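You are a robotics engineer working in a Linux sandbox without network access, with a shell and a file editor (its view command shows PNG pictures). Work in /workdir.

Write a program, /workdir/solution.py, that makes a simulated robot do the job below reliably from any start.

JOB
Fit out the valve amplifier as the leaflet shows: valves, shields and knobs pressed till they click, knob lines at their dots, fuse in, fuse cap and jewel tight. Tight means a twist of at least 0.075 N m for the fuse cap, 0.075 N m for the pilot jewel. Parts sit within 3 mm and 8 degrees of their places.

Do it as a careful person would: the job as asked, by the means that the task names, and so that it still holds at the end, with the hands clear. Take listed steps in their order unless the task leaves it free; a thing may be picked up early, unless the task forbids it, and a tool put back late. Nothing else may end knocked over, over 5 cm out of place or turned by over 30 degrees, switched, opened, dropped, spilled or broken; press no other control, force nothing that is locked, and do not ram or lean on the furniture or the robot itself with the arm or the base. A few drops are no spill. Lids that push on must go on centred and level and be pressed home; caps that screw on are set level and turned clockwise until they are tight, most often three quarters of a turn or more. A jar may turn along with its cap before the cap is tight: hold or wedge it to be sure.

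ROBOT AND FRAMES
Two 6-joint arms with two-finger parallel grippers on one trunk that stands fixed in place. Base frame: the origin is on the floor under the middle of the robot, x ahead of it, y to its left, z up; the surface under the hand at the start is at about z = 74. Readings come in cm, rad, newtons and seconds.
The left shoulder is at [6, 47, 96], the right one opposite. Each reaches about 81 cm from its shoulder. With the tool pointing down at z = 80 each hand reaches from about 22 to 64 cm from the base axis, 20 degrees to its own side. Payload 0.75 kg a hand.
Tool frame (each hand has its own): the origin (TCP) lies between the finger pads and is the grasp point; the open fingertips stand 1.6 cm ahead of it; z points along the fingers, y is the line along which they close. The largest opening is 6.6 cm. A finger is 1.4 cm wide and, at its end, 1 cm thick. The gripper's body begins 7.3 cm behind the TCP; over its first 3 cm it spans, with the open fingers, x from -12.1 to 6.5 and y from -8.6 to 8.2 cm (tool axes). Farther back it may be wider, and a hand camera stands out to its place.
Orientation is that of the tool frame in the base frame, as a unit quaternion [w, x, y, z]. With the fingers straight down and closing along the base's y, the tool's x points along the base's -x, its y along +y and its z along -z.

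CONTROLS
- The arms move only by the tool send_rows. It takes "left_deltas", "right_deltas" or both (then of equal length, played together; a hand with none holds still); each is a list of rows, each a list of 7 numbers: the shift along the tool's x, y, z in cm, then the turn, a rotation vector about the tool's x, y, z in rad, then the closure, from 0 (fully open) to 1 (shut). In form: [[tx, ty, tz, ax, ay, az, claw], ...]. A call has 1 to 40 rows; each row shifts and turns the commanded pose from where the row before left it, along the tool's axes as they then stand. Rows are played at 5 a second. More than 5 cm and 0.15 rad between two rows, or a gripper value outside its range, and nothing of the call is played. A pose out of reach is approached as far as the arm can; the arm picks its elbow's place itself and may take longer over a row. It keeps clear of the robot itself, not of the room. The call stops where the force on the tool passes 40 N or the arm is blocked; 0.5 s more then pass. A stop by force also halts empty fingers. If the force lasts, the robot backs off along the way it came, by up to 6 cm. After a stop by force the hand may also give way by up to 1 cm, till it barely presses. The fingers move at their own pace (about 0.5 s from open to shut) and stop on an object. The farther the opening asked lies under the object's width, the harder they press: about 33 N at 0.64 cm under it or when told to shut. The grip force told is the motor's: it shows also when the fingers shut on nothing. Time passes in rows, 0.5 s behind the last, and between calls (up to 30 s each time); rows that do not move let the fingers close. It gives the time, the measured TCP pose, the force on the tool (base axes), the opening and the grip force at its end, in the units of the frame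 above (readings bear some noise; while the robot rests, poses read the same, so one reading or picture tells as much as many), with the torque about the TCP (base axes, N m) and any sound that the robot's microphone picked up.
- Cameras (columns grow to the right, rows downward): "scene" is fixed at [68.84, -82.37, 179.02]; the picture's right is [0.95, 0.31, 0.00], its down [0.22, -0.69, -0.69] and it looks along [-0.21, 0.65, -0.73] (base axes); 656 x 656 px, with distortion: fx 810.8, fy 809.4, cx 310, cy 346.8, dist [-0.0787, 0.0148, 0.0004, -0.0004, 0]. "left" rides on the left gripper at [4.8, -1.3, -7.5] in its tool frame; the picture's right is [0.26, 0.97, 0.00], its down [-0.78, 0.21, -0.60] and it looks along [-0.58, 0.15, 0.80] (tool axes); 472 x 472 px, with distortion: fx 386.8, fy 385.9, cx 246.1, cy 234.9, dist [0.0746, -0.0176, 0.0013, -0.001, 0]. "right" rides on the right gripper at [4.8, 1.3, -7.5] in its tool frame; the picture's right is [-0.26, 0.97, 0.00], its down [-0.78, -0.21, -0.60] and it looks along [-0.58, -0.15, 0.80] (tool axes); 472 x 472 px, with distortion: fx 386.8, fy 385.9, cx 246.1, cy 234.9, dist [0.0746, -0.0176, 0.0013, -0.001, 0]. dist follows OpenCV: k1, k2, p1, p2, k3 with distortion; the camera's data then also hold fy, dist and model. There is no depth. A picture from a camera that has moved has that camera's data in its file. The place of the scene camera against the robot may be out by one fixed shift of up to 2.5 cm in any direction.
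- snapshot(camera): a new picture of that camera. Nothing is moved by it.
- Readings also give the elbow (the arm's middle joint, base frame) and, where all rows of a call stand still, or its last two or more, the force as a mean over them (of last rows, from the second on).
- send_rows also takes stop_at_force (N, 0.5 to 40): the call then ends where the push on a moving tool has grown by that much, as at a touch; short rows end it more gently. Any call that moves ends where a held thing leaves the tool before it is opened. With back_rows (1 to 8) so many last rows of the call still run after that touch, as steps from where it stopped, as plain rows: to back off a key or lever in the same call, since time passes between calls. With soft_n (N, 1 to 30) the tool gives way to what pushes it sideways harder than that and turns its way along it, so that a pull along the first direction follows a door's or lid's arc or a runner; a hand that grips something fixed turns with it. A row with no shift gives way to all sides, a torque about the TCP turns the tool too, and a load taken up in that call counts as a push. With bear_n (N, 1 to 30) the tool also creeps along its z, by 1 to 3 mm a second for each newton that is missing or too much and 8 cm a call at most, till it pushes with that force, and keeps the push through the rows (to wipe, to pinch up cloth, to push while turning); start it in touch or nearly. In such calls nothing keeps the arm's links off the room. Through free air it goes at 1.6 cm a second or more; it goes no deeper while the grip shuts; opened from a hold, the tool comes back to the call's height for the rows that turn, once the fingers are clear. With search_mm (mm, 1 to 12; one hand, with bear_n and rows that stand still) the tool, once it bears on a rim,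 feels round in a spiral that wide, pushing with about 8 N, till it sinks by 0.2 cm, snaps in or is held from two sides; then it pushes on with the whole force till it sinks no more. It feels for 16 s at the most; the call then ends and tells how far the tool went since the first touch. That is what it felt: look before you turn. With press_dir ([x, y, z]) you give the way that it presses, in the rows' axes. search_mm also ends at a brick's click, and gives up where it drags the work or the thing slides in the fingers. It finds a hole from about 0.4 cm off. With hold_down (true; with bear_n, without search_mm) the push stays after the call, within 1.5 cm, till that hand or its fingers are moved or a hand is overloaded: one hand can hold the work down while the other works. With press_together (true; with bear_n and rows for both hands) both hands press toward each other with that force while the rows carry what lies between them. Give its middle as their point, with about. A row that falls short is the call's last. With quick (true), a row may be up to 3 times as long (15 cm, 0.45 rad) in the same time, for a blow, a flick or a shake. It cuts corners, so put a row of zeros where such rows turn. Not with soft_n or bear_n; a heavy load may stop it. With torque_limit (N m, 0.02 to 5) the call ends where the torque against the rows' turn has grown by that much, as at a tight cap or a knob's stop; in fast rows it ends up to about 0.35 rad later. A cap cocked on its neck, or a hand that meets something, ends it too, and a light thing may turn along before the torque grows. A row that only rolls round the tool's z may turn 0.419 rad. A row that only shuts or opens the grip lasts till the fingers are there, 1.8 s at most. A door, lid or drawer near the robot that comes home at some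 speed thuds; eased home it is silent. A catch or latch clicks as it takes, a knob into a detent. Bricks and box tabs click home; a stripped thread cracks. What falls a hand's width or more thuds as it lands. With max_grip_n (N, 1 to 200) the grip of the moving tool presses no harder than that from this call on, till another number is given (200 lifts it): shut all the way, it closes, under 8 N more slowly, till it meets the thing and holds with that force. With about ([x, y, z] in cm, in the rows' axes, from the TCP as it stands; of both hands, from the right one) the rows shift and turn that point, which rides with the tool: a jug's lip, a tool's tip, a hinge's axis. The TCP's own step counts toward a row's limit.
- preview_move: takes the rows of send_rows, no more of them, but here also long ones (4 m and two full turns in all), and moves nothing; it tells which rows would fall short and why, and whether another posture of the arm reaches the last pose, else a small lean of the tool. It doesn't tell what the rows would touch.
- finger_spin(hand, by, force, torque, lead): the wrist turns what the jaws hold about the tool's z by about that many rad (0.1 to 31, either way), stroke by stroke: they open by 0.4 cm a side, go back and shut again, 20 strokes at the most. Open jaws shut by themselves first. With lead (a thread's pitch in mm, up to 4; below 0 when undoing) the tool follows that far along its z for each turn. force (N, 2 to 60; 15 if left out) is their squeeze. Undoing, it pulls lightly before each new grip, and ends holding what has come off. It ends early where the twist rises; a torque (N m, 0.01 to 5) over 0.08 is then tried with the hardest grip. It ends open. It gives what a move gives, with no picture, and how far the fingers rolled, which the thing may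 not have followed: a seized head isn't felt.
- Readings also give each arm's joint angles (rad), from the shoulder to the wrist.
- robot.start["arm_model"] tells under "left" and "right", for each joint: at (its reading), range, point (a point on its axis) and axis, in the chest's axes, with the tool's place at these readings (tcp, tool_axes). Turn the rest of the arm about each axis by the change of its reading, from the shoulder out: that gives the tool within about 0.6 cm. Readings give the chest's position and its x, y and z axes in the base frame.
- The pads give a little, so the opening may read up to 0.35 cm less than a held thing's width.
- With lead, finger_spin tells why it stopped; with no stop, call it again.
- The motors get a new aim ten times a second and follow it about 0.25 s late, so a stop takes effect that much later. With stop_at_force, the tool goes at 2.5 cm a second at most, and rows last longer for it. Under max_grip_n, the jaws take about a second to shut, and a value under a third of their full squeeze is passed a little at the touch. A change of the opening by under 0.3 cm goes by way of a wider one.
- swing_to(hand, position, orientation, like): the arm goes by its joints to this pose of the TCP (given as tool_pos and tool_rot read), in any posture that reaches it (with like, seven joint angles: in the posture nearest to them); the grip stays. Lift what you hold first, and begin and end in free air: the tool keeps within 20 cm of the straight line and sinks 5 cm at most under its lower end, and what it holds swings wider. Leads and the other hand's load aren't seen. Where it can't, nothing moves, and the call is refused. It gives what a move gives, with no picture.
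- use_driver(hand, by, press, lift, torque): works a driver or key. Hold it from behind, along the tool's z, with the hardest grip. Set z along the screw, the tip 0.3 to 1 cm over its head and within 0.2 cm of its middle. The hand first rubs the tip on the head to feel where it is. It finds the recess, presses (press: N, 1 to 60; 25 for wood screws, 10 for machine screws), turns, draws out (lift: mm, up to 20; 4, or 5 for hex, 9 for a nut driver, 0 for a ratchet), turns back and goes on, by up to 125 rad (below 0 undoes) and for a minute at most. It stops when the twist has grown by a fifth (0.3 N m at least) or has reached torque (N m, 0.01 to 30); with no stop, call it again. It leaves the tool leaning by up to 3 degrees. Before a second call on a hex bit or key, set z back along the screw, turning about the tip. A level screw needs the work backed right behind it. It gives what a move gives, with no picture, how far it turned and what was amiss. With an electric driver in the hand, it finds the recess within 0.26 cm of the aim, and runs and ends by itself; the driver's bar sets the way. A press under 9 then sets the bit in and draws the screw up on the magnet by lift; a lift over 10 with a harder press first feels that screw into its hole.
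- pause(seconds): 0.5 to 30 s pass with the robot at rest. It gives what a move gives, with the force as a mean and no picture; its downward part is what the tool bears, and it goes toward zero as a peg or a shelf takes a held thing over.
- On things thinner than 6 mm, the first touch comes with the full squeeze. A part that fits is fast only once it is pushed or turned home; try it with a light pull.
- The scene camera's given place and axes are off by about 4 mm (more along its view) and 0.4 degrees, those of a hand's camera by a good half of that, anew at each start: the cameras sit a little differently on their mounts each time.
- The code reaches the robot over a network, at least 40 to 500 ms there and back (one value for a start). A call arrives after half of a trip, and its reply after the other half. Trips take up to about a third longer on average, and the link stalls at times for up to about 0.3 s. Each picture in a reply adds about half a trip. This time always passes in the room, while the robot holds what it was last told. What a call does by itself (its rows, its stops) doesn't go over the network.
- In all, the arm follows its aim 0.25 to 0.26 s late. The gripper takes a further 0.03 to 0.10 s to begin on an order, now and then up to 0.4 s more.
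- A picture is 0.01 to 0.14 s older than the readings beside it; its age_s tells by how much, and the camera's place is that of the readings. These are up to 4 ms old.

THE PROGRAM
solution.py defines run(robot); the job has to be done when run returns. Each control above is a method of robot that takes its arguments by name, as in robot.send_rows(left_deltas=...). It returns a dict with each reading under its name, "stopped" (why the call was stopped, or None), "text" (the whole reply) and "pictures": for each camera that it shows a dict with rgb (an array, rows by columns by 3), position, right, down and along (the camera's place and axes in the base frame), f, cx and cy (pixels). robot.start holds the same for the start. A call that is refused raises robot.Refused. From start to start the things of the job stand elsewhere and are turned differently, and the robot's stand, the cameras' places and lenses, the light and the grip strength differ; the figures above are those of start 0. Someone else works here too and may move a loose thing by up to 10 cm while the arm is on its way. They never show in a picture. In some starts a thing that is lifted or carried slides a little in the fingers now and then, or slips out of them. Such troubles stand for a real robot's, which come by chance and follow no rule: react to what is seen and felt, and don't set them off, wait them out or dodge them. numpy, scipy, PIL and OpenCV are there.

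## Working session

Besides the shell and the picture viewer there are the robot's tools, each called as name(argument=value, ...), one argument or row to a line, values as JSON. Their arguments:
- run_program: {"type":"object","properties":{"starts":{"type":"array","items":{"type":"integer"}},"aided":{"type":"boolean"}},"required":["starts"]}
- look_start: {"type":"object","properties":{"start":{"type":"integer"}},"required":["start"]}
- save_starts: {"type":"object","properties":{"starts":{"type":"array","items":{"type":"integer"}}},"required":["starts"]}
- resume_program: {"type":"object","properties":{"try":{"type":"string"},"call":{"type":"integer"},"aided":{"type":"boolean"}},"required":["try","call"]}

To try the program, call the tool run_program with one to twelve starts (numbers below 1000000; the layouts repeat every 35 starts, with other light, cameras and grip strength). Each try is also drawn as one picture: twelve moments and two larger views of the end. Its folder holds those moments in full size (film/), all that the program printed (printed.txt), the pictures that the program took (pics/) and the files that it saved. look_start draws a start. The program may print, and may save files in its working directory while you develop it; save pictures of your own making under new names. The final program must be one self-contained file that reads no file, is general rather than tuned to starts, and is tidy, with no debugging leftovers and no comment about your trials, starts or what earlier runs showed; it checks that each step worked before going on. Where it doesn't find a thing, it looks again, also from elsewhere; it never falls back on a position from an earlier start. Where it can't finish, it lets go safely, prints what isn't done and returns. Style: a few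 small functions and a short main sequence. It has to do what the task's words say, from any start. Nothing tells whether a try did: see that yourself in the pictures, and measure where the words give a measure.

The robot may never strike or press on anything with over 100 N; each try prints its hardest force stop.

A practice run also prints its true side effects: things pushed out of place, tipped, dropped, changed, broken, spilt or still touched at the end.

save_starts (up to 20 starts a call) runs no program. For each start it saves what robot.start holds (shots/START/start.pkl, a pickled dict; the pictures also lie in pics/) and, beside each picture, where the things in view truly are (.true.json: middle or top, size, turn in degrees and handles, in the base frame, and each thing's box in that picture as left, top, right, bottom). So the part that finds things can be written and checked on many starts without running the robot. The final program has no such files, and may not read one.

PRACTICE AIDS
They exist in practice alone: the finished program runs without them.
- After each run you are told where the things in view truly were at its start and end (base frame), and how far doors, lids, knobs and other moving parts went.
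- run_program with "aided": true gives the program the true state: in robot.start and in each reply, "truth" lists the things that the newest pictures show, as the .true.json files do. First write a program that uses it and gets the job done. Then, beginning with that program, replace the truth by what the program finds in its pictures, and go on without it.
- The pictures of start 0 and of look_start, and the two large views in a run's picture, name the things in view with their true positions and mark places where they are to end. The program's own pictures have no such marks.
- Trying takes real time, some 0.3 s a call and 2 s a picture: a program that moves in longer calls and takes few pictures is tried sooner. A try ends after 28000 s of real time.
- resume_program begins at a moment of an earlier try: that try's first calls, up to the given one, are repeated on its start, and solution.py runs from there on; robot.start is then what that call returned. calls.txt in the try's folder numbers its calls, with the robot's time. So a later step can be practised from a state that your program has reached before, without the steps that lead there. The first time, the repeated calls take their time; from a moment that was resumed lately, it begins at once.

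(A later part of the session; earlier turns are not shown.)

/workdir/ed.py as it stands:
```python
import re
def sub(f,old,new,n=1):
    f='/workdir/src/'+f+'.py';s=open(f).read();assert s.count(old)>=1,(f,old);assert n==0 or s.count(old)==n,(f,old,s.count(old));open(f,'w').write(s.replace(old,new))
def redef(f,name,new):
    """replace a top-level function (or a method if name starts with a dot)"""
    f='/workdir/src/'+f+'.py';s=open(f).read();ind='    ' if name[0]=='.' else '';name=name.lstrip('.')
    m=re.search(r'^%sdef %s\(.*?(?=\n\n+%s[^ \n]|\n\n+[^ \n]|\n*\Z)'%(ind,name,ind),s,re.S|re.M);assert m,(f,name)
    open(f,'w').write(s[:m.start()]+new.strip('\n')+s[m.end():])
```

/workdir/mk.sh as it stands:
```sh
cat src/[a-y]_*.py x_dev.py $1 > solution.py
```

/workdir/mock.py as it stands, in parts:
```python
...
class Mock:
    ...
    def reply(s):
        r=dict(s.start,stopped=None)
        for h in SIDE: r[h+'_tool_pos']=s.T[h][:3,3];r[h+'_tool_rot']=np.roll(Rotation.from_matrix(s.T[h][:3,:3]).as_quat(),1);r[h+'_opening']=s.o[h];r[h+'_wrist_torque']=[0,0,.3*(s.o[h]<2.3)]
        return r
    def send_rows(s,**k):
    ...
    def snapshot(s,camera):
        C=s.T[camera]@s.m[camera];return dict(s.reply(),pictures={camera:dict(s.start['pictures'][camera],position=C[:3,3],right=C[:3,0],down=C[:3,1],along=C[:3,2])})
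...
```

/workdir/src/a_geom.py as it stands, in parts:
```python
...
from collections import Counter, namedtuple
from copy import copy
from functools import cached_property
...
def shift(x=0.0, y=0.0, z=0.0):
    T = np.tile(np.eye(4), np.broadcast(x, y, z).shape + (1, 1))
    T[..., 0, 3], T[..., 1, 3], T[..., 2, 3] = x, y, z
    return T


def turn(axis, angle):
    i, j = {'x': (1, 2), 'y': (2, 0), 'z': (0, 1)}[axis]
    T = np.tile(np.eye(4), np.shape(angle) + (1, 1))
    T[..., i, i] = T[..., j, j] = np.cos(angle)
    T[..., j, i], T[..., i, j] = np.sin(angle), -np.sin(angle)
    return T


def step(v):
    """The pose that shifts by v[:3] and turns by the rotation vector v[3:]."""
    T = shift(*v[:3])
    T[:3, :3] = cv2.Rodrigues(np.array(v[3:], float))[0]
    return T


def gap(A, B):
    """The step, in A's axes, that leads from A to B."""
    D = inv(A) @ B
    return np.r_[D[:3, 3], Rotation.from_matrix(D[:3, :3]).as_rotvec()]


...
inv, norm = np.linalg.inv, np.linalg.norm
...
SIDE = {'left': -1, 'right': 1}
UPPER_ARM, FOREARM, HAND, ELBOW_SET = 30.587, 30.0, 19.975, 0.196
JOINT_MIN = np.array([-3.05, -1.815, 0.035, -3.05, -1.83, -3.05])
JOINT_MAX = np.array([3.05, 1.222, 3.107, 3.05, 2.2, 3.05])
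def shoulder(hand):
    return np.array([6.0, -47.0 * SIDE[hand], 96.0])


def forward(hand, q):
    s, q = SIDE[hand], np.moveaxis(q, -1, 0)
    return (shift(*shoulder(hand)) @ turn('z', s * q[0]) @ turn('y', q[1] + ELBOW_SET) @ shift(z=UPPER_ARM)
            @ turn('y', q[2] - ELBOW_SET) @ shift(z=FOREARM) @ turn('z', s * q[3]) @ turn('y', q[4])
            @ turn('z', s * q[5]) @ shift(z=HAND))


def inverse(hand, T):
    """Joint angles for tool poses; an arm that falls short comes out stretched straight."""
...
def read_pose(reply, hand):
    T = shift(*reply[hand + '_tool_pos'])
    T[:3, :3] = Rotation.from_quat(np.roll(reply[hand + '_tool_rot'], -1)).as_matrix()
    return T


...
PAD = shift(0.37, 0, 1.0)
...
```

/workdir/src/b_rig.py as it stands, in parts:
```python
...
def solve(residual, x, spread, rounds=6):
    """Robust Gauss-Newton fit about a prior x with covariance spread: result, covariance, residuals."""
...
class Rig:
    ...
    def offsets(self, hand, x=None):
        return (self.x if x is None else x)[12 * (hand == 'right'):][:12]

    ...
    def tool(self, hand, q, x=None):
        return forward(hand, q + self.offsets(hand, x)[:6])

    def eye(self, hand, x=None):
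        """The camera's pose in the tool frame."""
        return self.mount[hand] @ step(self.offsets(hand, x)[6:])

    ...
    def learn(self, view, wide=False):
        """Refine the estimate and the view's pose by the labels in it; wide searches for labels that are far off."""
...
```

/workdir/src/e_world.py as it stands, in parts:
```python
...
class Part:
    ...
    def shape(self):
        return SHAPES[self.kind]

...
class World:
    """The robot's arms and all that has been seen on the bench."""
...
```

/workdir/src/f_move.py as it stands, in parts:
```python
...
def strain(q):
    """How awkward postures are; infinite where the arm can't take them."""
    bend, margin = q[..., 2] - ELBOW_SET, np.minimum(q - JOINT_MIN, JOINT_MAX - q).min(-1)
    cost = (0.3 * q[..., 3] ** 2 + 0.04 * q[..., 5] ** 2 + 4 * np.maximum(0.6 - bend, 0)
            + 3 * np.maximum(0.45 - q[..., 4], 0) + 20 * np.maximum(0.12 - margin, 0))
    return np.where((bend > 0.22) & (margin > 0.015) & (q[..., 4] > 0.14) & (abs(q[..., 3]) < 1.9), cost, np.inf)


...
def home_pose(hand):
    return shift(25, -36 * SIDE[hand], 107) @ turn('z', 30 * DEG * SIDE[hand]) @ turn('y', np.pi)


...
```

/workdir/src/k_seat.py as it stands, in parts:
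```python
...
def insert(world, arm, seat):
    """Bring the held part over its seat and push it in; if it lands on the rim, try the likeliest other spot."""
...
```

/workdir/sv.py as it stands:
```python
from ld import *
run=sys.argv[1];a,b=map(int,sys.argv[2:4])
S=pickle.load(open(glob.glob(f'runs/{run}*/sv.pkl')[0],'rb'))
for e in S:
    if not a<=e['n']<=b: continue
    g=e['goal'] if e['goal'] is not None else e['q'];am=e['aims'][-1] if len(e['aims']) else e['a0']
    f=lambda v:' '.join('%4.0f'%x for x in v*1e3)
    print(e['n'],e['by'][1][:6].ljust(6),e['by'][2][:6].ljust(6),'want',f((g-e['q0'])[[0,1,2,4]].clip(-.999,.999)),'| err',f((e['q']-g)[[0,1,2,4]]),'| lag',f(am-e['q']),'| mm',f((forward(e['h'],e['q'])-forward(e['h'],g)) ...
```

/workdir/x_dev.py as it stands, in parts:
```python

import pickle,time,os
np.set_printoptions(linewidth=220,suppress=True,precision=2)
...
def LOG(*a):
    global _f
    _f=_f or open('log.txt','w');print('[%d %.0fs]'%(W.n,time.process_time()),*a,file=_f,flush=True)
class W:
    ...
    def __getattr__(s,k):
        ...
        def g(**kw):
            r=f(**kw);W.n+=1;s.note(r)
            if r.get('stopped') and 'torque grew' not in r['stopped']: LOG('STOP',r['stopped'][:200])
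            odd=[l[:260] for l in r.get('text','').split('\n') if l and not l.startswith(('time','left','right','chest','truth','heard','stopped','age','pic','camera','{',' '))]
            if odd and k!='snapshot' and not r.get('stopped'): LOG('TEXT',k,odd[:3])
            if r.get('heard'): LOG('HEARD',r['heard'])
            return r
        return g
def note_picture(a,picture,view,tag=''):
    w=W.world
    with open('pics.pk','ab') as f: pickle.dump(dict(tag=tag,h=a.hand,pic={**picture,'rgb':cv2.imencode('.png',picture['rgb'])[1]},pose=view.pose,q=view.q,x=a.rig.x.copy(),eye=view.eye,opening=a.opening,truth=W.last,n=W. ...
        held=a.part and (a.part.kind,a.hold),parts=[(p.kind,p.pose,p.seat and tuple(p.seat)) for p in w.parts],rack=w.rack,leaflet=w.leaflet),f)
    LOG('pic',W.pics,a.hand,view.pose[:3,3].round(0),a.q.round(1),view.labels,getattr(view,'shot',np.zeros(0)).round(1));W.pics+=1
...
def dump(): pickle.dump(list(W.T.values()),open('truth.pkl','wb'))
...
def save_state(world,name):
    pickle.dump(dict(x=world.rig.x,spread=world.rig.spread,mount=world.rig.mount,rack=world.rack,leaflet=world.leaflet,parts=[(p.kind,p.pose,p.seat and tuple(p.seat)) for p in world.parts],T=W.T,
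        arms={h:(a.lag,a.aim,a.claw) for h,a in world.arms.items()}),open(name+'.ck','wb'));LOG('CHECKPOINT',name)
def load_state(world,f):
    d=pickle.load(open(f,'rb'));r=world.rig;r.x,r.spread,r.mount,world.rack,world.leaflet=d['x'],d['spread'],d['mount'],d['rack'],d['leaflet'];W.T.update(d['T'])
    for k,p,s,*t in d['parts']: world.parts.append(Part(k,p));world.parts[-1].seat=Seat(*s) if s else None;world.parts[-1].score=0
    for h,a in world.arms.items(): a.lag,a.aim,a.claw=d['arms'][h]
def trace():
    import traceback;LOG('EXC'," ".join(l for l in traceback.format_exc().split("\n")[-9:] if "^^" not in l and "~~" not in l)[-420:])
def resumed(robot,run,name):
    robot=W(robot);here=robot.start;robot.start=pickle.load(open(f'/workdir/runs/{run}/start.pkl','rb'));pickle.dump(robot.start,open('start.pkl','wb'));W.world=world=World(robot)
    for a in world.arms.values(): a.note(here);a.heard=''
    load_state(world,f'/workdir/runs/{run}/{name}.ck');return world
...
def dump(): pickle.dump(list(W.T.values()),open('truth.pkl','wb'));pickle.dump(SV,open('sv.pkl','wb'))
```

```bash
cd /workdir; cat > src/c_arm.py <<'EOF'


# ---------------------------------------------------------------- arms

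class Arm:
    """One arm, steered by its joints, with the lag that friction and weight cause in each of them made up for."""
    SAG, SAG_BY_REACH = np.array([[0, -12, 0, -2, -2, 0], [0, -24, 10, 0, 0, 0]]) / 1000
    SLACK, SLACK_BY_REACH = np.array([[2.3, 20, 7.5, 2.5, 4, 2], [0, 7, 0, 0, 0, 0]]) / 1000
    DOUBT = np.array([1.5, 6, 4, 2, 2.5, 2]) / 1000
    STIFFNESS = np.array([43, 265, 227, 10, 37, 10.4])  # N m a rad
    SUPPLE = STIFFNESS < 100

    def __init__(self, robot, rig, hand):
        self.robot, self.rig, self.hand = robot, rig, hand
        self.claw, self.sag, self.heard, self.part, self.hold = 0.0, self.SAG.copy(), '', None, None
        self.note(robot.start)
        self.take_charge()

    def note(self, reply):
        self.reply, self.q = reply, inverse(self.hand, read_pose(reply, self.hand))
        self.opening = reply[self.hand + '_opening']
        self.heard += str(reply.get('heard', ''))

    @property
    def pose(self):
        return self.rig.tool(self.hand, self.q)

    @property
    def holding(self):
        return self.part is not None and self.part.shape.thickness - 0.33 < self.opening < 2 * self.part.shape.radius + 0.3

    @property
    def clicked(self):
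        """Whether a part was heard to snap in, and not to pop out again since."""
        return self.heard.rfind('snap') > self.heard.rfind('pop')

    def joints(self, pose):
        return inverse(self.hand, pose) - self.rig.offsets(self.hand)[:6]

    def miss(self, pose):
        """How far the finger pads are from where they would be at a pose."""
        return norm(((self.pose - pose) @ PAD)[:3, 3])

    def lag(self, q, way):
        """How far the aim must lead each joint while that rises (way 1), rests (0) or falls (-1)."""
        reach = np.sin(q[1] + ELBOW_SET) - 0.7
        return self.sag + self.SAG_BY_REACH * reach + way * (self.SLACK + self.SLACK_BY_REACH * reach)

    def take_charge(self):
        """Order the arm to where it is, so that its aim is known again after the robot has changed it."""
        self.aim, self.adrift = np.clip(self.q + self.lag(self.q, 0), JOINT_MIN, JOINT_MAX), True
        pose = forward(self.hand, self.aim)
        with suppress(self.robot.Refused):
            self.note(self.robot.swing_to(
                hand=self.hand, position=pose[:3, 3].tolist(), like=np.insert(self.aim, 2, 0).tolist(),
                orientation=np.roll(Rotation.from_matrix(pose[:3, :3]).as_quat(), 1).tolist()))
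            self.adrift = bool(self.reply['stopped'])
        LOG('charge', self.hand, 'REFUSED' * self.adrift, ((self.aim - self.q) * 1e3).round())  #DBG

    def send(self, aims, rest=1, **options):
        """Play joint aims, one a row where they lie close enough; False if the robot stopped short."""
        aims = [self.aim, *(np.clip(aim, JOINT_MIN, JOINT_MAX) for aim in aims)]
        poses = forward(self.hand, np.array(aims[:1] + [q for a, b in zip(aims, aims[1:]) for q in self.rows(a, b, 4.2)]))
        rows = [[*map(float, gap(a, b)), self.claw] for a, b in zip(poses, poses[1:])]
        rows, stopped = rows + [[0.0] * 6 + [self.claw]] * rest, False
        while rows and not stopped:
            self.note(self.robot.send_rows(**{self.hand + '_deltas': rows[:40]}, **options))
            rows, stopped = rows[40:], bool(self.reply['stopped'])
            self.adrift |= stopped or 'out of reach' in self.reply['text']
        self.aim = aims[-1]
        if self.adrift:
            self.take_charge()
        return not stopped and abs(aims[-1] - self.q).max() < 0.3

    def rows(self, start, goal, pace):
        poses = forward(self.hand, np.linspace(start, goal, 5))
        size = np.array([gap(a, b) for a, b in zip(poses, poses[1:])]) * 4
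        count = 1 + int(max(norm(size[:, :3], axis=1).max() / pace, norm(size[:, 3:], axis=1).max() / 0.13))
        return list(np.linspace(start, goal, count + 1)[1:])

    def follow(self, path, pace=3.0, free=True, rest=1):
        """Go through joint postures at pace cm a row, taking up the slack of a joint before it reverses."""
        aims, at, aim, run = [self.aim], self.q, self.aim, np.zeros(6)
        for q in path:
            way = np.sign(q - at) * (abs(q - at) > 6e-4)
            lag = np.where(way, self.lag(q, way), aim - at)
            if abs(at + lag - aim).max() > 0.012:
                aims.append(aim + 0.85 * (at + lag - aim))
            aims += self.rows(aims[-1], q + lag, pace)
            at, aim, run = q, q + lag, np.where(run * way > 0, run, 0) + q - at
        easing = [aims[-2] + (aim - aims[-2]) * share for share in (0.55, 0.82, 0.95)] if rest else []
        done = self.send(aims[1:-1] + easing + [aim], rest)
        if done and free and rest and self.aim is not None and np.allclose(self.aim, aim):
            surprise = np.clip(aim - self.q - self.lag(self.q, way), -2 * self.DOUBT, 2 * self.DOUBT)
            self.sag = np.clip(self.sag + 0.5 * surprise * (abs(run * way) > 3 * self.DOUBT),
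                               self.SAG - 3 * self.DOUBT, self.SAG + 3 * self.DOUBT)
        return done

    def line(self, pose, pace=1.2):
        """Move the tool straight to a pose."""
        start, way = self.pose, gap(self.pose, pose)
        count = 1 + int(norm(way[:3]) / 1.5 + norm(way[3:]) / 0.15)
        return self.follow([self.joints(start @ step(way * (i + 1) / count)) for i in range(count)], pace)

    def settle(self, pose, tolerance=0.1, tries=6):
        """Creep up on a pose close by, each joint from one side only; tells how far off the pads remain."""
        goal, before = self.joints(pose), np.full(6, np.inf)
        for _ in range(tries):
            if self.miss(pose) < tolerance:
                break
            want, lead = goal - self.q, self.aim - self.q
            way = np.sign(want) * (abs(want) > 0.0008)
            edge = self.lag(self.q, way)
            lead = way * np.maximum(way * lead, way * edge - self.DOUBT) + (way == 0) * (0.8 * lead + 0.2 * edge)
            stuck = abs(self.q - before) < 0.3 * abs(want)
            lead = np.clip(lead + stuck * way * self.DOUBT / 3, self.lag(self.q, -1) - 2.5 * self.DOUBT,
                           self.lag(self.q, 1) + 2.5 * self.DOUBT)
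            before, aim = self.q, self.q + lead + want * abs(way)
            if not self.send([aim - share * want * abs(way) for share in (0.7, 0.3, 0.1, 0.0)]):
                return np.inf
        return self.miss(pose)

    def reach(self, pose, tolerance=0.1, pace=1.2):
        """Go straight toward a pose and creep the last bit; tells how far off the pads remain."""
        way = gap(pose, self.pose)
        far = max(norm(way[:3]), 10 * norm(way[3:]))
        if far > 0.8 and not self.line(pose @ step(way * 0.4 / far), pace):
            return np.inf
        return self.settle(pose, tolerance)

    def grip(self, width=0.0, **options):
        self.claw = float(np.clip(1 - width / 6.6, 0, 1))
        self.send([], 2, **options)

    def push(self, q, force):
        """What to add to a joint aim so that the fingertips push down with a force."""
        heights = (forward(self.hand, q + np.r_[np.zeros((1, 6)), np.eye(6) * 1e-5]) @ PAD)[:, 2, 3]
        return (heights[0] - heights[1:]) / 1e-3 * force / self.STIFFNESS

    def look(self, wide=False):
        picture = self.robot.snapshot(camera=self.hand)['pictures'][self.hand]
        view = self.rig.view(self.hand, picture, self.opening)
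        self.rig.learn(view, wide)
        note_picture(self, picture, view)  #DBG
        return view
EOF
python - <<'EOF'
from ed import *
sub('a_geom','from copy import copy','from contextlib import suppress\nfrom copy import copy')
sub('c_arm',' and self.aim is not None and',' and')
s=open('x_dev.py').read()
s=s.replace("""            odd=[l[:260] for l in r.get('text','').split('\\n') if l and not l.startswith(('time','left','right','chest','truth','heard','stopped','age','pic','camera','{',' '))]
            if odd and k!='snapshot' and not r.get('stopped'): LOG('TEXT',k,odd[:3])
""","""            for l in r.get('text','').split('\\n'):
                if 'out of reach' in l: LOG('SHORT',sys._getframe(2).f_code.co_name,sys._getframe(3).f_code.co_name,l[l.find('(row'):][:110])
""").replace('import pickle,time,os','import pickle,time,os,sys')
s=s.replace("(a.lag,a.aim,a.claw)","(a.sag,a.aim,a.claw)").replace("a.lag,a.aim,a.claw=d['arms'][h]","\n        sag,_,a.claw=d['arms'][h]\n        if sag.ndim==1: a.sag=sag")
s=s.replace("pickle.dump(robot.start,open('start.pkl','wb'));W.world=world=World(robot)\n    for a in world.arms.values(): a.note(here);a.heard=''","pickle.dump(robot.start,open('start.pkl','wb'));tc=Arm.take_charge;Arm.take_charge=lambda s:0;W.world=world=World(robot);Arm.take_charge=tc\n    for a in world.arms.values(): a.note(here);a.heard='';a.take_charge()")
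open('x_dev.py','w').write(s)
EOF
cat > e21.py <<'EOF'
def run(robot):
    robot=W(robot);W.world=world=World(robot)
    f=lambda v:' '.join('%3.0f'%x for x in v*1e3);rng=np.random.default_rng(1)
    try:
        world.furniture=lambda:[];world.fixtures=lambda:[]
        for hand in SIDE:
            arm=world.arms[hand];R=[]
            for o in world.arms.values(): o.follow([o.joints(home_pose(o.hand))],4.0)
            while len(R)<22:
                w=rng.uniform(.3,1.1)*SIDE[hand];T=shift(*shoulder(hand)[:2],0)@turn('z',w)@shift(rng.uniform(42,66),0,rng.uniform(92,95))@turn('z',rng.uniform(-.8,.8))@turn('y',np.pi-rng.uniform(0,.8))
                if T[0,3]>55 or max(strain(arm.joints(T)),strain(arm.joints(shift(z=6)@T@shift(z=-4.5))))>2.5: continue
                arm.follow([arm.joints(shift(z=6)@T@shift(z=-4.5))]);arm.line(T@shift(z=-4.5));m0=arm.miss(T@shift(z=-4.5));n=W.n
                m1=arm.reach(T,.08);n1=W.n-n;r1=norm(gap(arm.pose,T)[3:]);n=W.n
                T2=shift(*rng.normal(size=2)*.15,0)@T;arm.line(shift(z=.6)@T2);m2=arm.miss(shift(z=.6)@T2);m3=arm.settle(shift(z=.2)@T2,.06)
                R.append([m0*10,m1*10,n1,r1*1e3,m2*10,m3*10,W.n-n]);LOG(np.round(R[-1],1),f(arm.sag))
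            LOG('med',np.median(R,0),'90',np.percentile(R,90,axis=0),'max',np.max(R,0))
    except Exception: trace()
    finally: dump()
EOF
sh mk.sh e21.py; python -c "import solution"
```

```text
(no output)
```

run_program(
  starts=[5,7],
  aided=true,
)

```text
start 5: the program ran to its end; ended at 1114 s after 568 calls; force stops 0; side effects: none; picture: runs/045_start5/film.png
truly, at the start (base frame, cm): amplifier chassis middle [61.0, -13.7, 79.7], turned -47.0 degrees; glass fuse middle [43.1, 7.5, 76.0], turned -45.0 degrees; rectifier valve middle [65.6, 19.3, 75.6], turned -41.0 degrees; power valve middle [53.5, 27.7, 77.9], turned 51.0 degrees; power valve middle [53.3, 17.7, 78.4], turned -45.0 degrees; preamp valve middle [42.6, 14.8, 77.6], turned -45.0 degrees; valve shield middle [42.3, 23.9, 77.1], turned 122.0 degrees; preamp valve middle [46.5, 10.9, 77.6], turned -45.0 degrees; valve shield middle [49.9, 14.3, 78.7], turned -45.0 degrees; preamp valve middle [50.5, 6.9, 77.6], turned -45.0 degrees; valve shield middle [53.9, 10.3, 78.7], turned -45.0 degrees; pointer knob middle [32.4, 4.7, 76.4], turned -45.0 degrees; pointer knob middle [32.9, -4.2, 74.8], turned 168.0 degrees; pointer knob middle [38.9, -7.3, 74.8], turned 176.0 degrees; pointer knob middle [35.8, 8.1, 76.4], turned -45.0 degrees; pointer knob middle [39.7, 4.1, 76.4], turned -45.0 degrees
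truly, at the end (base frame, cm): amplifier chassis middle [61.0, -13.7, 79.7], turned -47.0 degrees; glass fuse middle [43.1, 7.5, 76.0], turned -45.0 degrees; rectifier valve middle [65.6, 19.3, 75.6], turned -41.0 degrees; power valve middle [53.5, 27.7, 77.9], turned 51.0 degrees; power valve middle [53.3, 17.7, 78.4], turned -45.0 degrees; preamp valve middle [42.6, 14.8, 77.6], turned -45.0 degrees; valve shield middle [42.3, 23.9, 77.1], turned 122.0 degrees; preamp valve middle [46.5, 10.9, 77.6], turned -45.0 degrees; valve shield middle [49.9, 14.3, 78.7], turned -45.0 degrees; preamp valve middle [50.5, 6.9, 77.6], turned -45.0 degrees; valve shield middle [53.9, 10.3, 78.7], turned -45.0 degrees; pointer knob middle [32.4, 4.7, 76.4], turned -45.0 degrees; pointer knob middle [32.9, -4.2, 74.8], turned 168.0 degrees; pointer knob middle [38.9, -7.3, 74.8], turned 176.0 degrees; pointer knob middle [35.8, 8.1, 76.4], turned -45.0 degrees; pointer knob middle [39.7, 4.1, 76.4], turned -45.0 degrees

start 7: the program ran to its end; ended at 1252 s after 593 calls; force stops 0; side effects: none; picture: runs/045_start7/film.png
truly, at the start (base frame, cm): amplifier chassis middle [58.9, -20.7, 79.7], turned -44.0 degrees; glass fuse middle [46.7, 4.0, 76.0], turned -45.0 degrees; rectifier valve middle [70.1, 14.3, 75.5], turned 119.0 degrees; power valve middle [48.4, 25.3, 77.9], turned 79.0 degrees; power valve middle [56.9, 14.1, 78.4], turned -45.0 degrees; preamp valve middle [40.0, 20.4, 76.7], turned 155.0 degrees; valve shield middle [49.5, 14.7, 78.7], turned -45.0 degrees; preamp valve middle [50.1, 7.4, 77.6], turned -45.0 degrees; valve shield middle [53.5, 10.7, 78.7], turned -45.0 degrees; preamp valve middle [54.0, 3.4, 77.6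], turned -45.0 degrees; valve shield middle [57.4, 6.8, 78.7], turned -45.0 degrees; pointer knob middle [32.7, 6.7, 74.8], turned -84.0 degrees; pointer knob middle [34.4, -3.8, 74.8], turned 28.0 degrees; pointer knob middle [37.2, -7.6, 74.8], turned 148.0 degrees; pointer knob middle [34.7, 13.8, 74.8], turned 39.0 degrees; pointer knob middle [43.3, 0.6, 76.4], turned -45.0 degrees
truly, at the end (base frame, cm): amplifier chassis middle [58.9, -20.7, 79.7], turned -44.0 degrees; glass fuse middle [46.7, 4.0, 76.0], turned -45.0 degrees; rectifier valve middle [70.1, 14.3, 75.5], turned 119.0 degrees; power valve middle [48.4, 25.3, 77.9], turned 79.0 degrees; power valve middle [56.9, 14.1, 78.4], turned -45.0 degrees; preamp valve middle [40.0, 20.4, 76.7], turned 155.0 degrees; valve shield middle [49.5, 14.7, 78.7], turned -45.0 degrees; preamp valve middle [50.1, 7.4, 77.6], turned -45.0 degrees; valve shield middle [53.5, 10.7, 78.7], turned -45.0 degrees; preamp valve middle [54.0, 3.4, 77.6], turned -45.0 degrees; valve shield middle [57.4, 6.8, 78.7], turned -45.0 degrees; pointer knob middle [32.7, 6.7, 74.8], turned -84.0 degrees; pointer knob middle [34.4, -3.8, 74.8], turned 28.0 degrees; pointer knob middle [37.2, -7.6, 74.8], turned 148.0 degrees; pointer knob middle [34.7, 13.8, 74.8], turned 39.0 degrees; pointer knob middle [43.3, 0.6, 76.4], turned -45.0 degrees
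```

```bash
cd /workdir; grep -h -E "med|EXC|SHORT|charge|STOP" runs/045*/log.txt | cut -c1-250; sed -n 3,26p runs/045_start5/log.txt; python sv.py 045_start5 20 60
```

```text
[1 0s] charge left  [ 1. -4. -4. -3.  0. -1.]
[2 0s] charge right  [ 1. -9. -1. -3.  0.  1.]
[289 2s] med [1.69 0.71 5.5  3.35 2.24 0.65 7.  ] 90 [2.41 1.74 7.   5.65 3.17 1.59 7.  ] max [ 6.89  4.2   7.   12.11  4.7   1.81  7.  ]
[568 3s] med [1.58 0.59 4.   4.57 1.28 1.15 7.  ] 90 [2.85 1.45 7.   6.82 2.46 1.72 7.  ] max [ 4.36  2.94  7.   11.28  3.8   2.59  7.  ]
[1 0s] charge left  [ 1. -8. -1. -0. -1.  1.]
[2 0s] charge right  [ 0. -2. -4. -2. -2.  0.]
[298 2s] med [1.93 0.77 6.   4.48 1.54 0.82 7.  ] 90 [3.1  1.72 7.   9.02 3.22 1.99 7.  ] max [ 6.93  3.28  7.   10.33  3.72  3.5   7.  ]
[593 3s] med [1.52 0.64 6.   3.71 1.65 0.58 6.5 ] 90 [3.17 1.2  7.   6.4  3.09 1.95 7.  ] max [5.43 3.38 7.   8.23 4.55 2.66 7.  ]
[18 0s] [6.9 0.8 6.  4.7 1.  0.5 6. ]   0 -22  -8  -1  -0   0
[34 0s] [2.  1.9 7.  3.3 0.9 1.5 7. ]   1 -29  -2  -1  -4   1
[50 1s] [1.4 1.5 7.  3.9 1.2 1.6 7. ]  -1 -27  -7   4   1  -3
[62 1s] [1.9 0.8 4.  2.3 2.1 0.5 6. ]  -0 -27  -7   1   0  -3
[76 1s] [0.8 0.5 5.  3.9 0.8 1.1 7. ]   0 -30  -5  -2   1   1
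[90 1s] [1.7 1.6 7.  4.5 2.1 0.5 5. ]  -0 -30  -2   2   1  -5
[104 1s] [1.4 0.3 5.  5.7 2.8 0.3 7. ]   2 -29  -5  -1   1   1
[120 1s] [1.8 1.5 7.  1.9 2.5 1.1 7. ]   1 -30   1  -1  -5   4
[132 1s] [0.7 1.2 7.  3.2 2.6 0.6 3. ]   0 -27  -6   1   3  -0
[143 1s] [2.4 0.7 2.  3.4 2.6 0.9 7. ]   0 -28  -6   1  -1  -1
[159 1s] [0.7 1.8 7.  5.6 1.5 1.1 7. ]   0 -26 -10   1   2  -1
[170 1s] [1.3 0.7 2.  6.9 3.8 1.5 7. ]  -0 -26 -10   4   2  -5
[177 1s] [1.  0.8 2.  5.5 2.7 0.3 3. ]   1 -26  -9   2   2   0
[193 1s] [4.9 0.3 7.  3.4 1.7 1.8 7. ]   0 -25  -8  -0  -3  -1
[203 1s] [2.3 0.7 6.  2.  3.2 0.4 2. ]   1 -27  -4  -0   2  -2
[212 1s] [2.2 0.7 4.  2.2 2.7 0.4 3. ]   1 -27  -3   0  -3  -1
[224 1s] [2.4 0.3 7.  3.1 0.7 0.5 3. ]   1 -29  -3   1  -2  -0
[234 1s] [0.9 0.4 2.  1.4 2.4 0.4 6. ]   2 -26  -8   1   0  -3
[247 2s] [1.7 0.6 4.  2.5 1.  1.6 7. ]   3 -25  -3  -2  -6  -0
[261 2s] [1.7 0.7 5.  3.3 2.9 1.2 7. ]   4 -26  -3  -1  -4   2
[277 2s] [ 1.1  4.2  7.  12.1  0.5  0.4  7. ]   4 -25  -7  -0  -1  -1
[289 2s] [1.4 0.7 3.  2.6 4.7 0.7 7. ]   3 -27  -9  -4  -0   3
[289 2s] med [1.69 0.71 5.5  3.35 2.24 0.65 7.  ] 90 [2.41 1.74 7.   5.65 3.17 1.59 7.  ] max [ 6.89  4.2   7.   12.11  4.7   1.81  7.  ]
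[304 2s] [2.3 0.4 4.  3.4 2.2 0.4 7. ]  -2 -30   4   1  -5  -2
20 line   run    want   -2   23  162 -187 | err   -1    3   -5    3 | lag   -4   -4    2    5   -6    2 | mm    2    1    0 F [ 0 -1  6]
21 line   reach  want   -9   62   48 -111 | err   -2    3   -8    5 | lag   -1   -7    8    1  -10    3 | mm    2   -0    1 F [ 1 -3  6]
22 reach  run    want    2    3   19  -20 | err    0    0    0    0 | lag    0   -6    1    5   -6   -4 | mm    0    0    0 F [ 3 -3  4]
23 reach  run    want    0    0   -1    1 | err    0    0    0    0 | lag    0  -10  -13    4    2   -3 | mm    0    0    0 F [-10   8  -3]
24 reach  run    want   -0   -0   -4    4 | err    0    0    0    0 | lag    0  -13  -17    3    2    2 | mm    0    0    0 F [-8  6 -3]
25 reach  run    want   -0   -1   -6   -2 | err    0    0    0    0 | lag    1  -13  -12   -1   -4    4 | mm    0    0    0 F [-8  6 -2]
26 reach  run    want    1    2    2   -2 | err    0    0    0    0 | lag   -0  -12    2    4   -2   -3 | mm    0    0    0 F [ 3 -1  1]
27 reach  run    want    0   -2    7    1 | err    0    0    0    0 | lag   -2  -35   -4    4   -0   -3 | mm    0    0    0 F [ 12 -10   0]
28 line   run    want   -7   -4  -19   19 | err   -1    0    2    1 | lag   -1  -42  -13    1    0    1 | mm   -0    1   -1 F [ 0  0 -7]
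29 run    <modul want    1   -1    3  -11 | err    0    0    0    0 | lag    1   -6    2    2   -6    3 | mm    0    0    0 F [ 2 -1  5]
30 run    <modul want    0    3    7   -8 | err    0    0    0    0 | lag    1   -2   -2   -2    0    4 | mm    0    0    0 F [0 0 4]
31 run    <modul want    1    1    2   -0 | err    0    0    0    0 | lag   -0   -1  -14   -1    7    2 | mm    0    0    0 F [-4  3  1]
32 run    <modul want   -2    1   -2    5 | err    0    0    0    0 | lag    1   -1  -19   -4    9    1 | mm    0    0    0 F [-11   9  -3]
33 run    <modul want    1   -0  -11   11 | err    0    0    0    0 | lag    1   -5  -12   -2   -3    2 | mm    0    0    0 F [-12   9  -2]
34 run    <modul want   -1    1    4  -10 | err    0    0    0    0 | lag    2  -10    2    3   -5    1 | mm    0    0    0 F [ 4 -2  4]
35 run    <modul want  489 -129  -12 -247 | err   -0    4   -3   -1 | lag    3  -42  -10   -3   -6   -1 | mm    1   -1   -1 F [ 2 -4 -4]
36 line   run    want    0   55  130 -178 | err    3   -4    4   -6 | lag    0   -1   -2    8   -1   -8 | mm   -1   -0    1 F [ 1 -2  6]
37 line   reach  want  -17  118  -56  -58 | err    1   -2    6   -4 | lag   -3   -3  -20   10   -1   -5 | mm   -0    1   -0 F [-7 13  0]
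38 reach  run    want   -2   15  -21    6 | err    0    0    0    0 | lag   -4   -4  -12    9   -8   -6 | mm    0    0    0 F [-5 11 -1]
39 reach  run    want   -4   -1    2   -7 | err    0    0    0    0 | lag   -1  -36    0   -8   -8    7 | mm    0    0    0 F [  5 -10  -2]
40 reach  run    want    1   -0    4   -3 | err    0    0    0    0 | lag    3  -33    3   -8   -3    6 | mm    0    0    0 F [ 4 -9 -2]
41 reach  run    want    1   -0    5    2 | err    0    0    0    0 | lag    4  -31   -0   -7    4    4 | mm    0    0    0 F [  5 -10  -1]
42 reach  run    want    5   -0   -1   10 | err    0    0    0    0 | lag   -0  -29  -14    6   -5   -8 | mm    0    0    0 F [-2  3 -6]
43 reach  run    want   -1   -0   -4   -1 | err    0    0    0    0 | lag   -3   -9  -11    3  -13   -7 | mm    0    0    0 F [-5 11 -2]
44 line   run    want  -10   -6   -8    7 | err    2    3   -4    8 | lag   -4  -45  -13    8   -3   -7 | mm   -0    0   -1 F [ 1 -3 -5]
45 run    <modul want   -5   -1    5  -19 | err    0    0    0    0 | lag   -1   -7   -2    5   -3   -1 | mm    0    0    0 F [ 2 -4  4]
46 run    <modul want    0    1    3   -2 | err    0    0    0    0 | lag    3   -3   -0    3    0   -1 | mm    0    0    0 F [ 2 -3  6]
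47 run    <modul want    1    3    0    4 | err    0    0    0    0 | lag    5   -4    0  -10    1    8 | mm    0    0    0 F [ 1 -2  4]
48 run    <modul want    5    0    2   -0 | err    0    0    0    0 | lag    2   -8   -3    7   -2   -8 | mm    0    0    0 F [ 1 -1  4]
49 run    <modul want   -0   -1   -4    3 | err    0    0    0    0 | lag   -5  -36   -9   13   -7  -16 | mm    0    0    0 F [-3  4 -6]
50 run    <modul want   -6   -1   -0   -5 | err    0    0    0    0 | lag   -2  -33   -2   -1   -6   -1 | mm    0    0    0 F [ 3 -7 -2]
51 run    <modul want  -32   81 -555  746 | err   -5    5  -10   11 | lag    2  -10   -6   -2   -6    5 | mm    1    1   -0 F [-9 17 -8]
52 line   run    want    5   12  183 -195 | err    0   -8    8   -4 | lag    3    0   -5   -2   -1   -3 | mm   -1    1    1 F [ 3 -3  6]
53 line   reach  want  -20   83   -6  -77 | err    1   -5   -1    2 | lag   -3   -4  -14   -2   -5   -4 | mm   -0   -0    3 F [-8 14 -1]
54 reach  run    want   -4   17    1  -16 | err    0    0    0    0 | lag   -2   -7  -13    0    2   -5 | mm    0    0    0 F [-9 16 -4]
55 reach  run    want    1    1   -6   15 | err    0    0    0    0 | lag    1  -44   -9    3   -5   -6 | mm    0    0    0 F [-2  3 -6]
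56 reach  run    want   -0   -0   -2   -2 | err    0    0    0    0 | lag    1  -50    3    2  -10   -3 | mm    0    0    0 F [ 10 -16  -1]
57 line   run    want    0   -9   -5   11 | err   -0    3    1   -1 | lag    1  -49  -16    2    4   -2 | mm   -0    0   -2 F [-1  1 -8]
58 run    <modul want    1   -2    8  -12 | err    0    0    0    0 | lag   -0  -42   -6    2    1   -4 | mm    0    0    0 F [ 10 -18   0]
59 run    <modul want   -1    2   -4    9 | err    0    0    0    0 | lag   -1  -12   -9    1   -5   -4 | mm    0    0    0 F [-8 13 -4]
60 run    <modul want   -0    0   -1    1 | err    0    0    0    0 | lag   -1  -15   -1   -1  -11   -4 | mm    0    0    0 F [-6 10  0]
```

```bash
cd /workdir; python - <<'EOF'
from ed import *
redef('c_arm','.miss','''
    def miss(self, pose):
        """The way from the tip, which is the foot of a held part or else between the pads, to its place at a pose."""
        return ((pose - self.pose) @ self.tip)[:3, 3]

    @property
    def tip(self):
        return PAD if self.part is None or self.part.seat else self.hold

    def levers(self, point):
        """How a point that rides with the tool moves with each joint."""
        places = (forward(self.hand, self.q + np.r_[np.zeros((1, 6)), np.eye(6) * 1e-5]) @ point)[:, :3, 3]
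        return (places[1:] - places[0]).T / 1e-5
''')
redef('c_arm','.settle','''
    def nudge(self, way):
        """Shift the tip a little, sideways by the wrist, which has the least slack; False if that was stopped."""
        levers, lead = self.levers(self.tip), self.aim - self.q
        shares = self.SHARES * [1, not 0 < way[2] < 0.15, 1, 1, 1, 1]
        want = shares * (np.linalg.solve(levers * shares @ levers.T + np.diag([5, 5, 5 + 999 * (not shares[1])]), way) @ levers)
        sense = np.sign(want) * (abs(want) > 0.0004)
        edge = self.lag(self.q, sense)
        lead = sense * np.maximum(sense * lead, sense * edge - self.DOUBT / 2) + (sense == 0) * (0.7 * lead + 0.3 * edge)
        lead = np.clip(lead, self.lag(self.q, -1) - 2.5 * self.DOUBT, self.lag(self.q, 1) + 2.5 * self.DOUBT)
        return self.send([self.q + lead + want * share for share in (0.4, 0.7, 0.85)])

    def settle(self, pose, tolerance=0.1, tries=4):
        """Creep up on a pose close by; tells how far off the tip remains."""
        for _ in range(tries):
            way = self.miss(pose)
            if norm(way * [1, 1, 0.5]) < tolerance:
                break
            if not (self.line(pose) if norm(way) > 0.6 else self.nudge(way)):
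                return np.inf
        return norm(self.miss(pose))
''')
redef('c_arm','.push','''
    def push(self, force):
        """What to add to a joint aim so that the fingertips push down with a force."""
        return -self.levers(PAD)[2] / 100 * force / self.STIFFNESS
''')
sub('c_arm',"    SUPPLE =","    SHARES = np.array([0.02, 0.1, 0.003, 1, 1, 0.3])\n    SUPPLE =")
sub('c_arm',"pose @ step(way * 0.4 / far)","pose @ step(way * 0.2 / far)")
s=open('e21.py').read()
s=s.replace("m0=arm.miss(T@shift(z=-4.5))","m0=norm(arm.miss(T@shift(z=-4.5)))").replace("arm.line(shift(z=.6)@T2);m2=arm.miss(shift(z=.6)@T2);m3=arm.settle(shift(z=.2)@T2,.06)","arm.line(shift(z=.6)@T2);m2=norm(arm.miss(shift(z=.6)@T2));arm.settle(shift(z=.3)@T2,.05);m3=norm(arm.miss(T2)[:2])")
open('e21.py','w').write(s)
EOF
sh mk.sh e21.py; python -c "import solution"
```

```text
(no output)
```

run_program(
  starts=[5,7],
  aided=true,
)

```text
start 5: the program ran to its end; ended at 834 s after 428 calls; force stops 0; side effects: none; picture: runs/046_start5/film.png
truly, at the start (base frame, cm): amplifier chassis middle [61.0, -13.7, 79.7], turned -47.0 degrees; glass fuse middle [43.1, 7.5, 76.0], turned -45.0 degrees; rectifier valve middle [65.6, 19.3, 75.6], turned -41.0 degrees; power valve middle [53.5, 27.7, 77.9], turned 51.0 degrees; power valve middle [53.3, 17.7, 78.4], turned -45.0 degrees; preamp valve middle [42.6, 14.8, 77.6], turned -45.0 degrees; valve shield middle [42.3, 23.9, 77.1], turned 122.0 degrees; preamp valve middle [46.5, 10.9, 77.6], turned -45.0 degrees; valve shield middle [49.9, 14.3, 78.7], turned -45.0 degrees; preamp valve middle [50.5, 6.9, 77.6], turned -45.0 degrees; valve shield middle [53.9, 10.3, 78.7], turned -45.0 degrees; pointer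 knob middle [32.4, 4.7, 76.4], turned -45.0 degrees; pointer knob middle [32.9, -4.2, 74.8], turned 168.0 degrees; pointer knob middle [38.9, -7.3, 74.8], turned 176.0 degrees; pointer knob middle [35.8, 8.1, 76.4], turned -45.0 degrees; pointer knob middle [39.7, 4.1, 76.4], turned -45.0 degrees
truly, at the end (base frame, cm): amplifier chassis middle [61.0, -13.7, 79.7], turned -47.0 degrees; glass fuse middle [43.1, 7.5, 76.0], turned -45.0 degrees; rectifier valve middle [65.6, 19.3, 75.6], turned -41.0 degrees; power valve middle [53.5, 27.7, 77.9], turned 51.0 degrees; power valve middle [53.3, 17.7, 78.4], turned -45.0 degrees; preamp valve middle [42.6, 14.8, 77.6], turned -45.0 degrees; valve shield middle [42.3, 23.9, 77.1], turned 122.0 degrees; preamp valve middle [46.5, 10.9, 77.6], turned -45.0 degrees; valve shield middle [49.9, 14.3, 78.7], turned -45.0 degrees; preamp valve middle [50.5, 6.9, 77.6], turned -45.0 degrees; valve shield middle [53.9, 10.3, 78.7], turned -45.0 degrees; pointer knob middle [32.4, 4.7, 76.4], turned -45.0 degrees; pointer knob middle [32.9, -4.2, 74.8], turned 168.0 degrees; pointer knob middle [38.9, -7.3, 74.8], turned 176.0 degrees; pointer knob middle [35.8, 8.1, 76.4], turned -45.0 degrees; pointer knob middle [39.7, 4.1, 76.4], turned -45.0 degrees

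start 7: the program ran to its end; ended at 923 s after 436 calls; force stops 0; side effects: none; picture: runs/046_start7/film.png
truly, at the start (base frame, cm): amplifier chassis middle [58.9, -20.7, 79.7], turned -44.0 degrees; glass fuse middle [46.7, 4.0, 76.0], turned -45.0 degrees; rectifier valve middle [70.1, 14.3, 75.5], turned 119.0 degrees; power valve middle [48.4, 25.3, 77.9], turned 79.0 degrees; power valve middle [56.9, 14.1, 78.4], turned -45.0 degrees; preamp valve middle [40.0, 20.4, 76.7], turned 155.0 degrees; valve shield middle [49.5, 14.7, 78.7], turned -45.0 degrees; preamp valve middle [50.1, 7.4, 77.6], turned -45.0 degrees; valve shield middle [53.5, 10.7, 78.7], turned -45.0 degrees; preamp valve middle [54.0, 3.4, 77.6], turned -45.0 degrees; valve shield middle [57.4, 6.8, 78.7], turned -45.0 degrees; pointer knob middle [32.7, 6.7, 74.8], turned -84.0 degrees; pointer knob middle [34.4, -3.8, 74.8], turned 28.0 degrees; pointer knob middle [37.2, -7.6, 74.8], turned 148.0 degrees; pointer knob middle [34.7, 13.8, 74.8], turned 39.0 degrees; pointer knob middle [43.3, 0.6, 76.4], turned -45.0 degrees
truly, at the end (base frame, cm): amplifier chassis middle [58.9, -20.7, 79.7], turned -44.0 degrees; glass fuse middle [46.7, 4.0, 76.0], turned -45.0 degrees; rectifier valve middle [70.1, 14.3, 75.5], turned 119.0 degrees; power valve middle [48.4, 25.3, 77.9], turned 79.0 degrees; power valve middle [56.9, 14.1, 78.4], turned -45.0 degrees; preamp valve middle [40.0, 20.4, 76.7], turned 155.0 degrees; valve shield middle [49.5, 14.7, 78.7], turned -45.0 degrees; preamp valve middle [50.1, 7.4, 77.6], turned -45.0 degrees; valve shield middle [53.5, 10.7, 78.7], turned -45.0 degrees; preamp valve middle [54.0, 3.4, 77.6], turned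 -45.0 degrees; valve shield middle [57.4, 6.8, 78.7], turned -45.0 degrees; pointer knob middle [32.7, 6.7, 74.8], turned -84.0 degrees; pointer knob middle [34.4, -3.8, 74.8], turned 28.0 degrees; pointer knob middle [37.2, -7.6, 74.8], turned 148.0 degrees; pointer knob middle [34.7, 13.8, 74.8], turned 39.0 degrees; pointer knob middle [43.3, 0.6, 76.4], turned -45.0 degrees
```

```bash
cd /workdir; grep -h -E "med|EXC|SHORT|charge|STOP" runs/046*/log.txt | cut -c1-250; sed -n 3,14p runs/046_start5/log.txt
```

```text
[1 0s] charge left  [ 1. -4. -4. -3.  0. -1.]
[2 0s] charge right  [ 1. -9. -1. -3.  0.  1.]
[209 1s] med [1.76 0.89 2.   6.32 2.09 0.47 5.  ] 90 [ 3.51  1.63  5.   13.7   3.16  1.27  5.  ] max [ 7.87  2.44  5.   15.96  4.14  1.7   5.  ]
[428 3s] med [2.06 0.81 4.   7.4  1.68 0.51 5.  ] 90 [ 3.45  1.5   5.   10.11  3.03  1.18  5.  ] max [ 4.44  1.93  5.   13.97  3.23  1.29  5.  ]
[1 0s] charge left  [ 1. -8. -1. -0. -1.  1.]
[2 0s] charge right  [ 0. -2. -4. -2. -2.  0.]
[223 2s] med [1.54 0.86 3.   6.34 1.23 0.52 5.  ] 90 [ 3.36  1.96  5.   16.09  2.94  1.14  5.  ] max [ 7.86  2.26  5.   23.47  3.92  1.66  5.  ]
[436 3s] med [1.5  0.76 3.   8.1  1.26 0.52 5.  ] 90 [ 3.34  1.23  5.   14.86  2.51  1.05  5.  ] max [ 4.63  3.13  5.   16.01  3.06  2.05  5.  ]
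[16 0s] [7.9 1.3 5.  4.6 2.1 1.2 5. ]   0 -24  -7  -2  -0  -1
[23 0s] [2.2 0.5 2.  6.3 1.9 0.3 3. ]  -0 -28  -3   0  -1  -1
[33 0s] [2.  1.8 5.  6.3 3.2 0.1 3. ]   1 -27  -6   1   0  -0
[38 0s] [2.4 0.6 2.  3.2 2.9 0.3 1. ]   1 -25  -7  -2   1   1
[48 1s] [ 2.5  0.7  3.  15.1  1.6  1.6  5. ]   1 -26  -1  -5  -3   6
[55 1s] [ 1.6  1.3  2.  11.6  1.7  0.4  3. ]   2 -29  -3  -4   2   4
[64 1s] [ 0.5  1.2  2.  12.1  2.3  0.2  5. ]   2 -28  -5  -0   1   2
[73 1s] [0.5 0.7 3.  4.9 2.1 0.4 4. ]   3 -29  -4  -4  -3   6
[82 1s] [2.1 0.5 2.  5.  1.5 1.  5. ]   3 -29  -3  -2  -3   5
[93 1s] [ 1.5  2.4  5.  16.   2.9  0.1  4. ]   3 -27  -6  -8  -2   6
[104 1s] [3.6 1.2 4.  4.7 0.7 0.5 5. ]   4 -27  -2  -6  -4   6
[112 1s] [ 3.   1.1  2.  11.4  4.   0.1  4. ]   4 -30  -3  -3  -2   5
```

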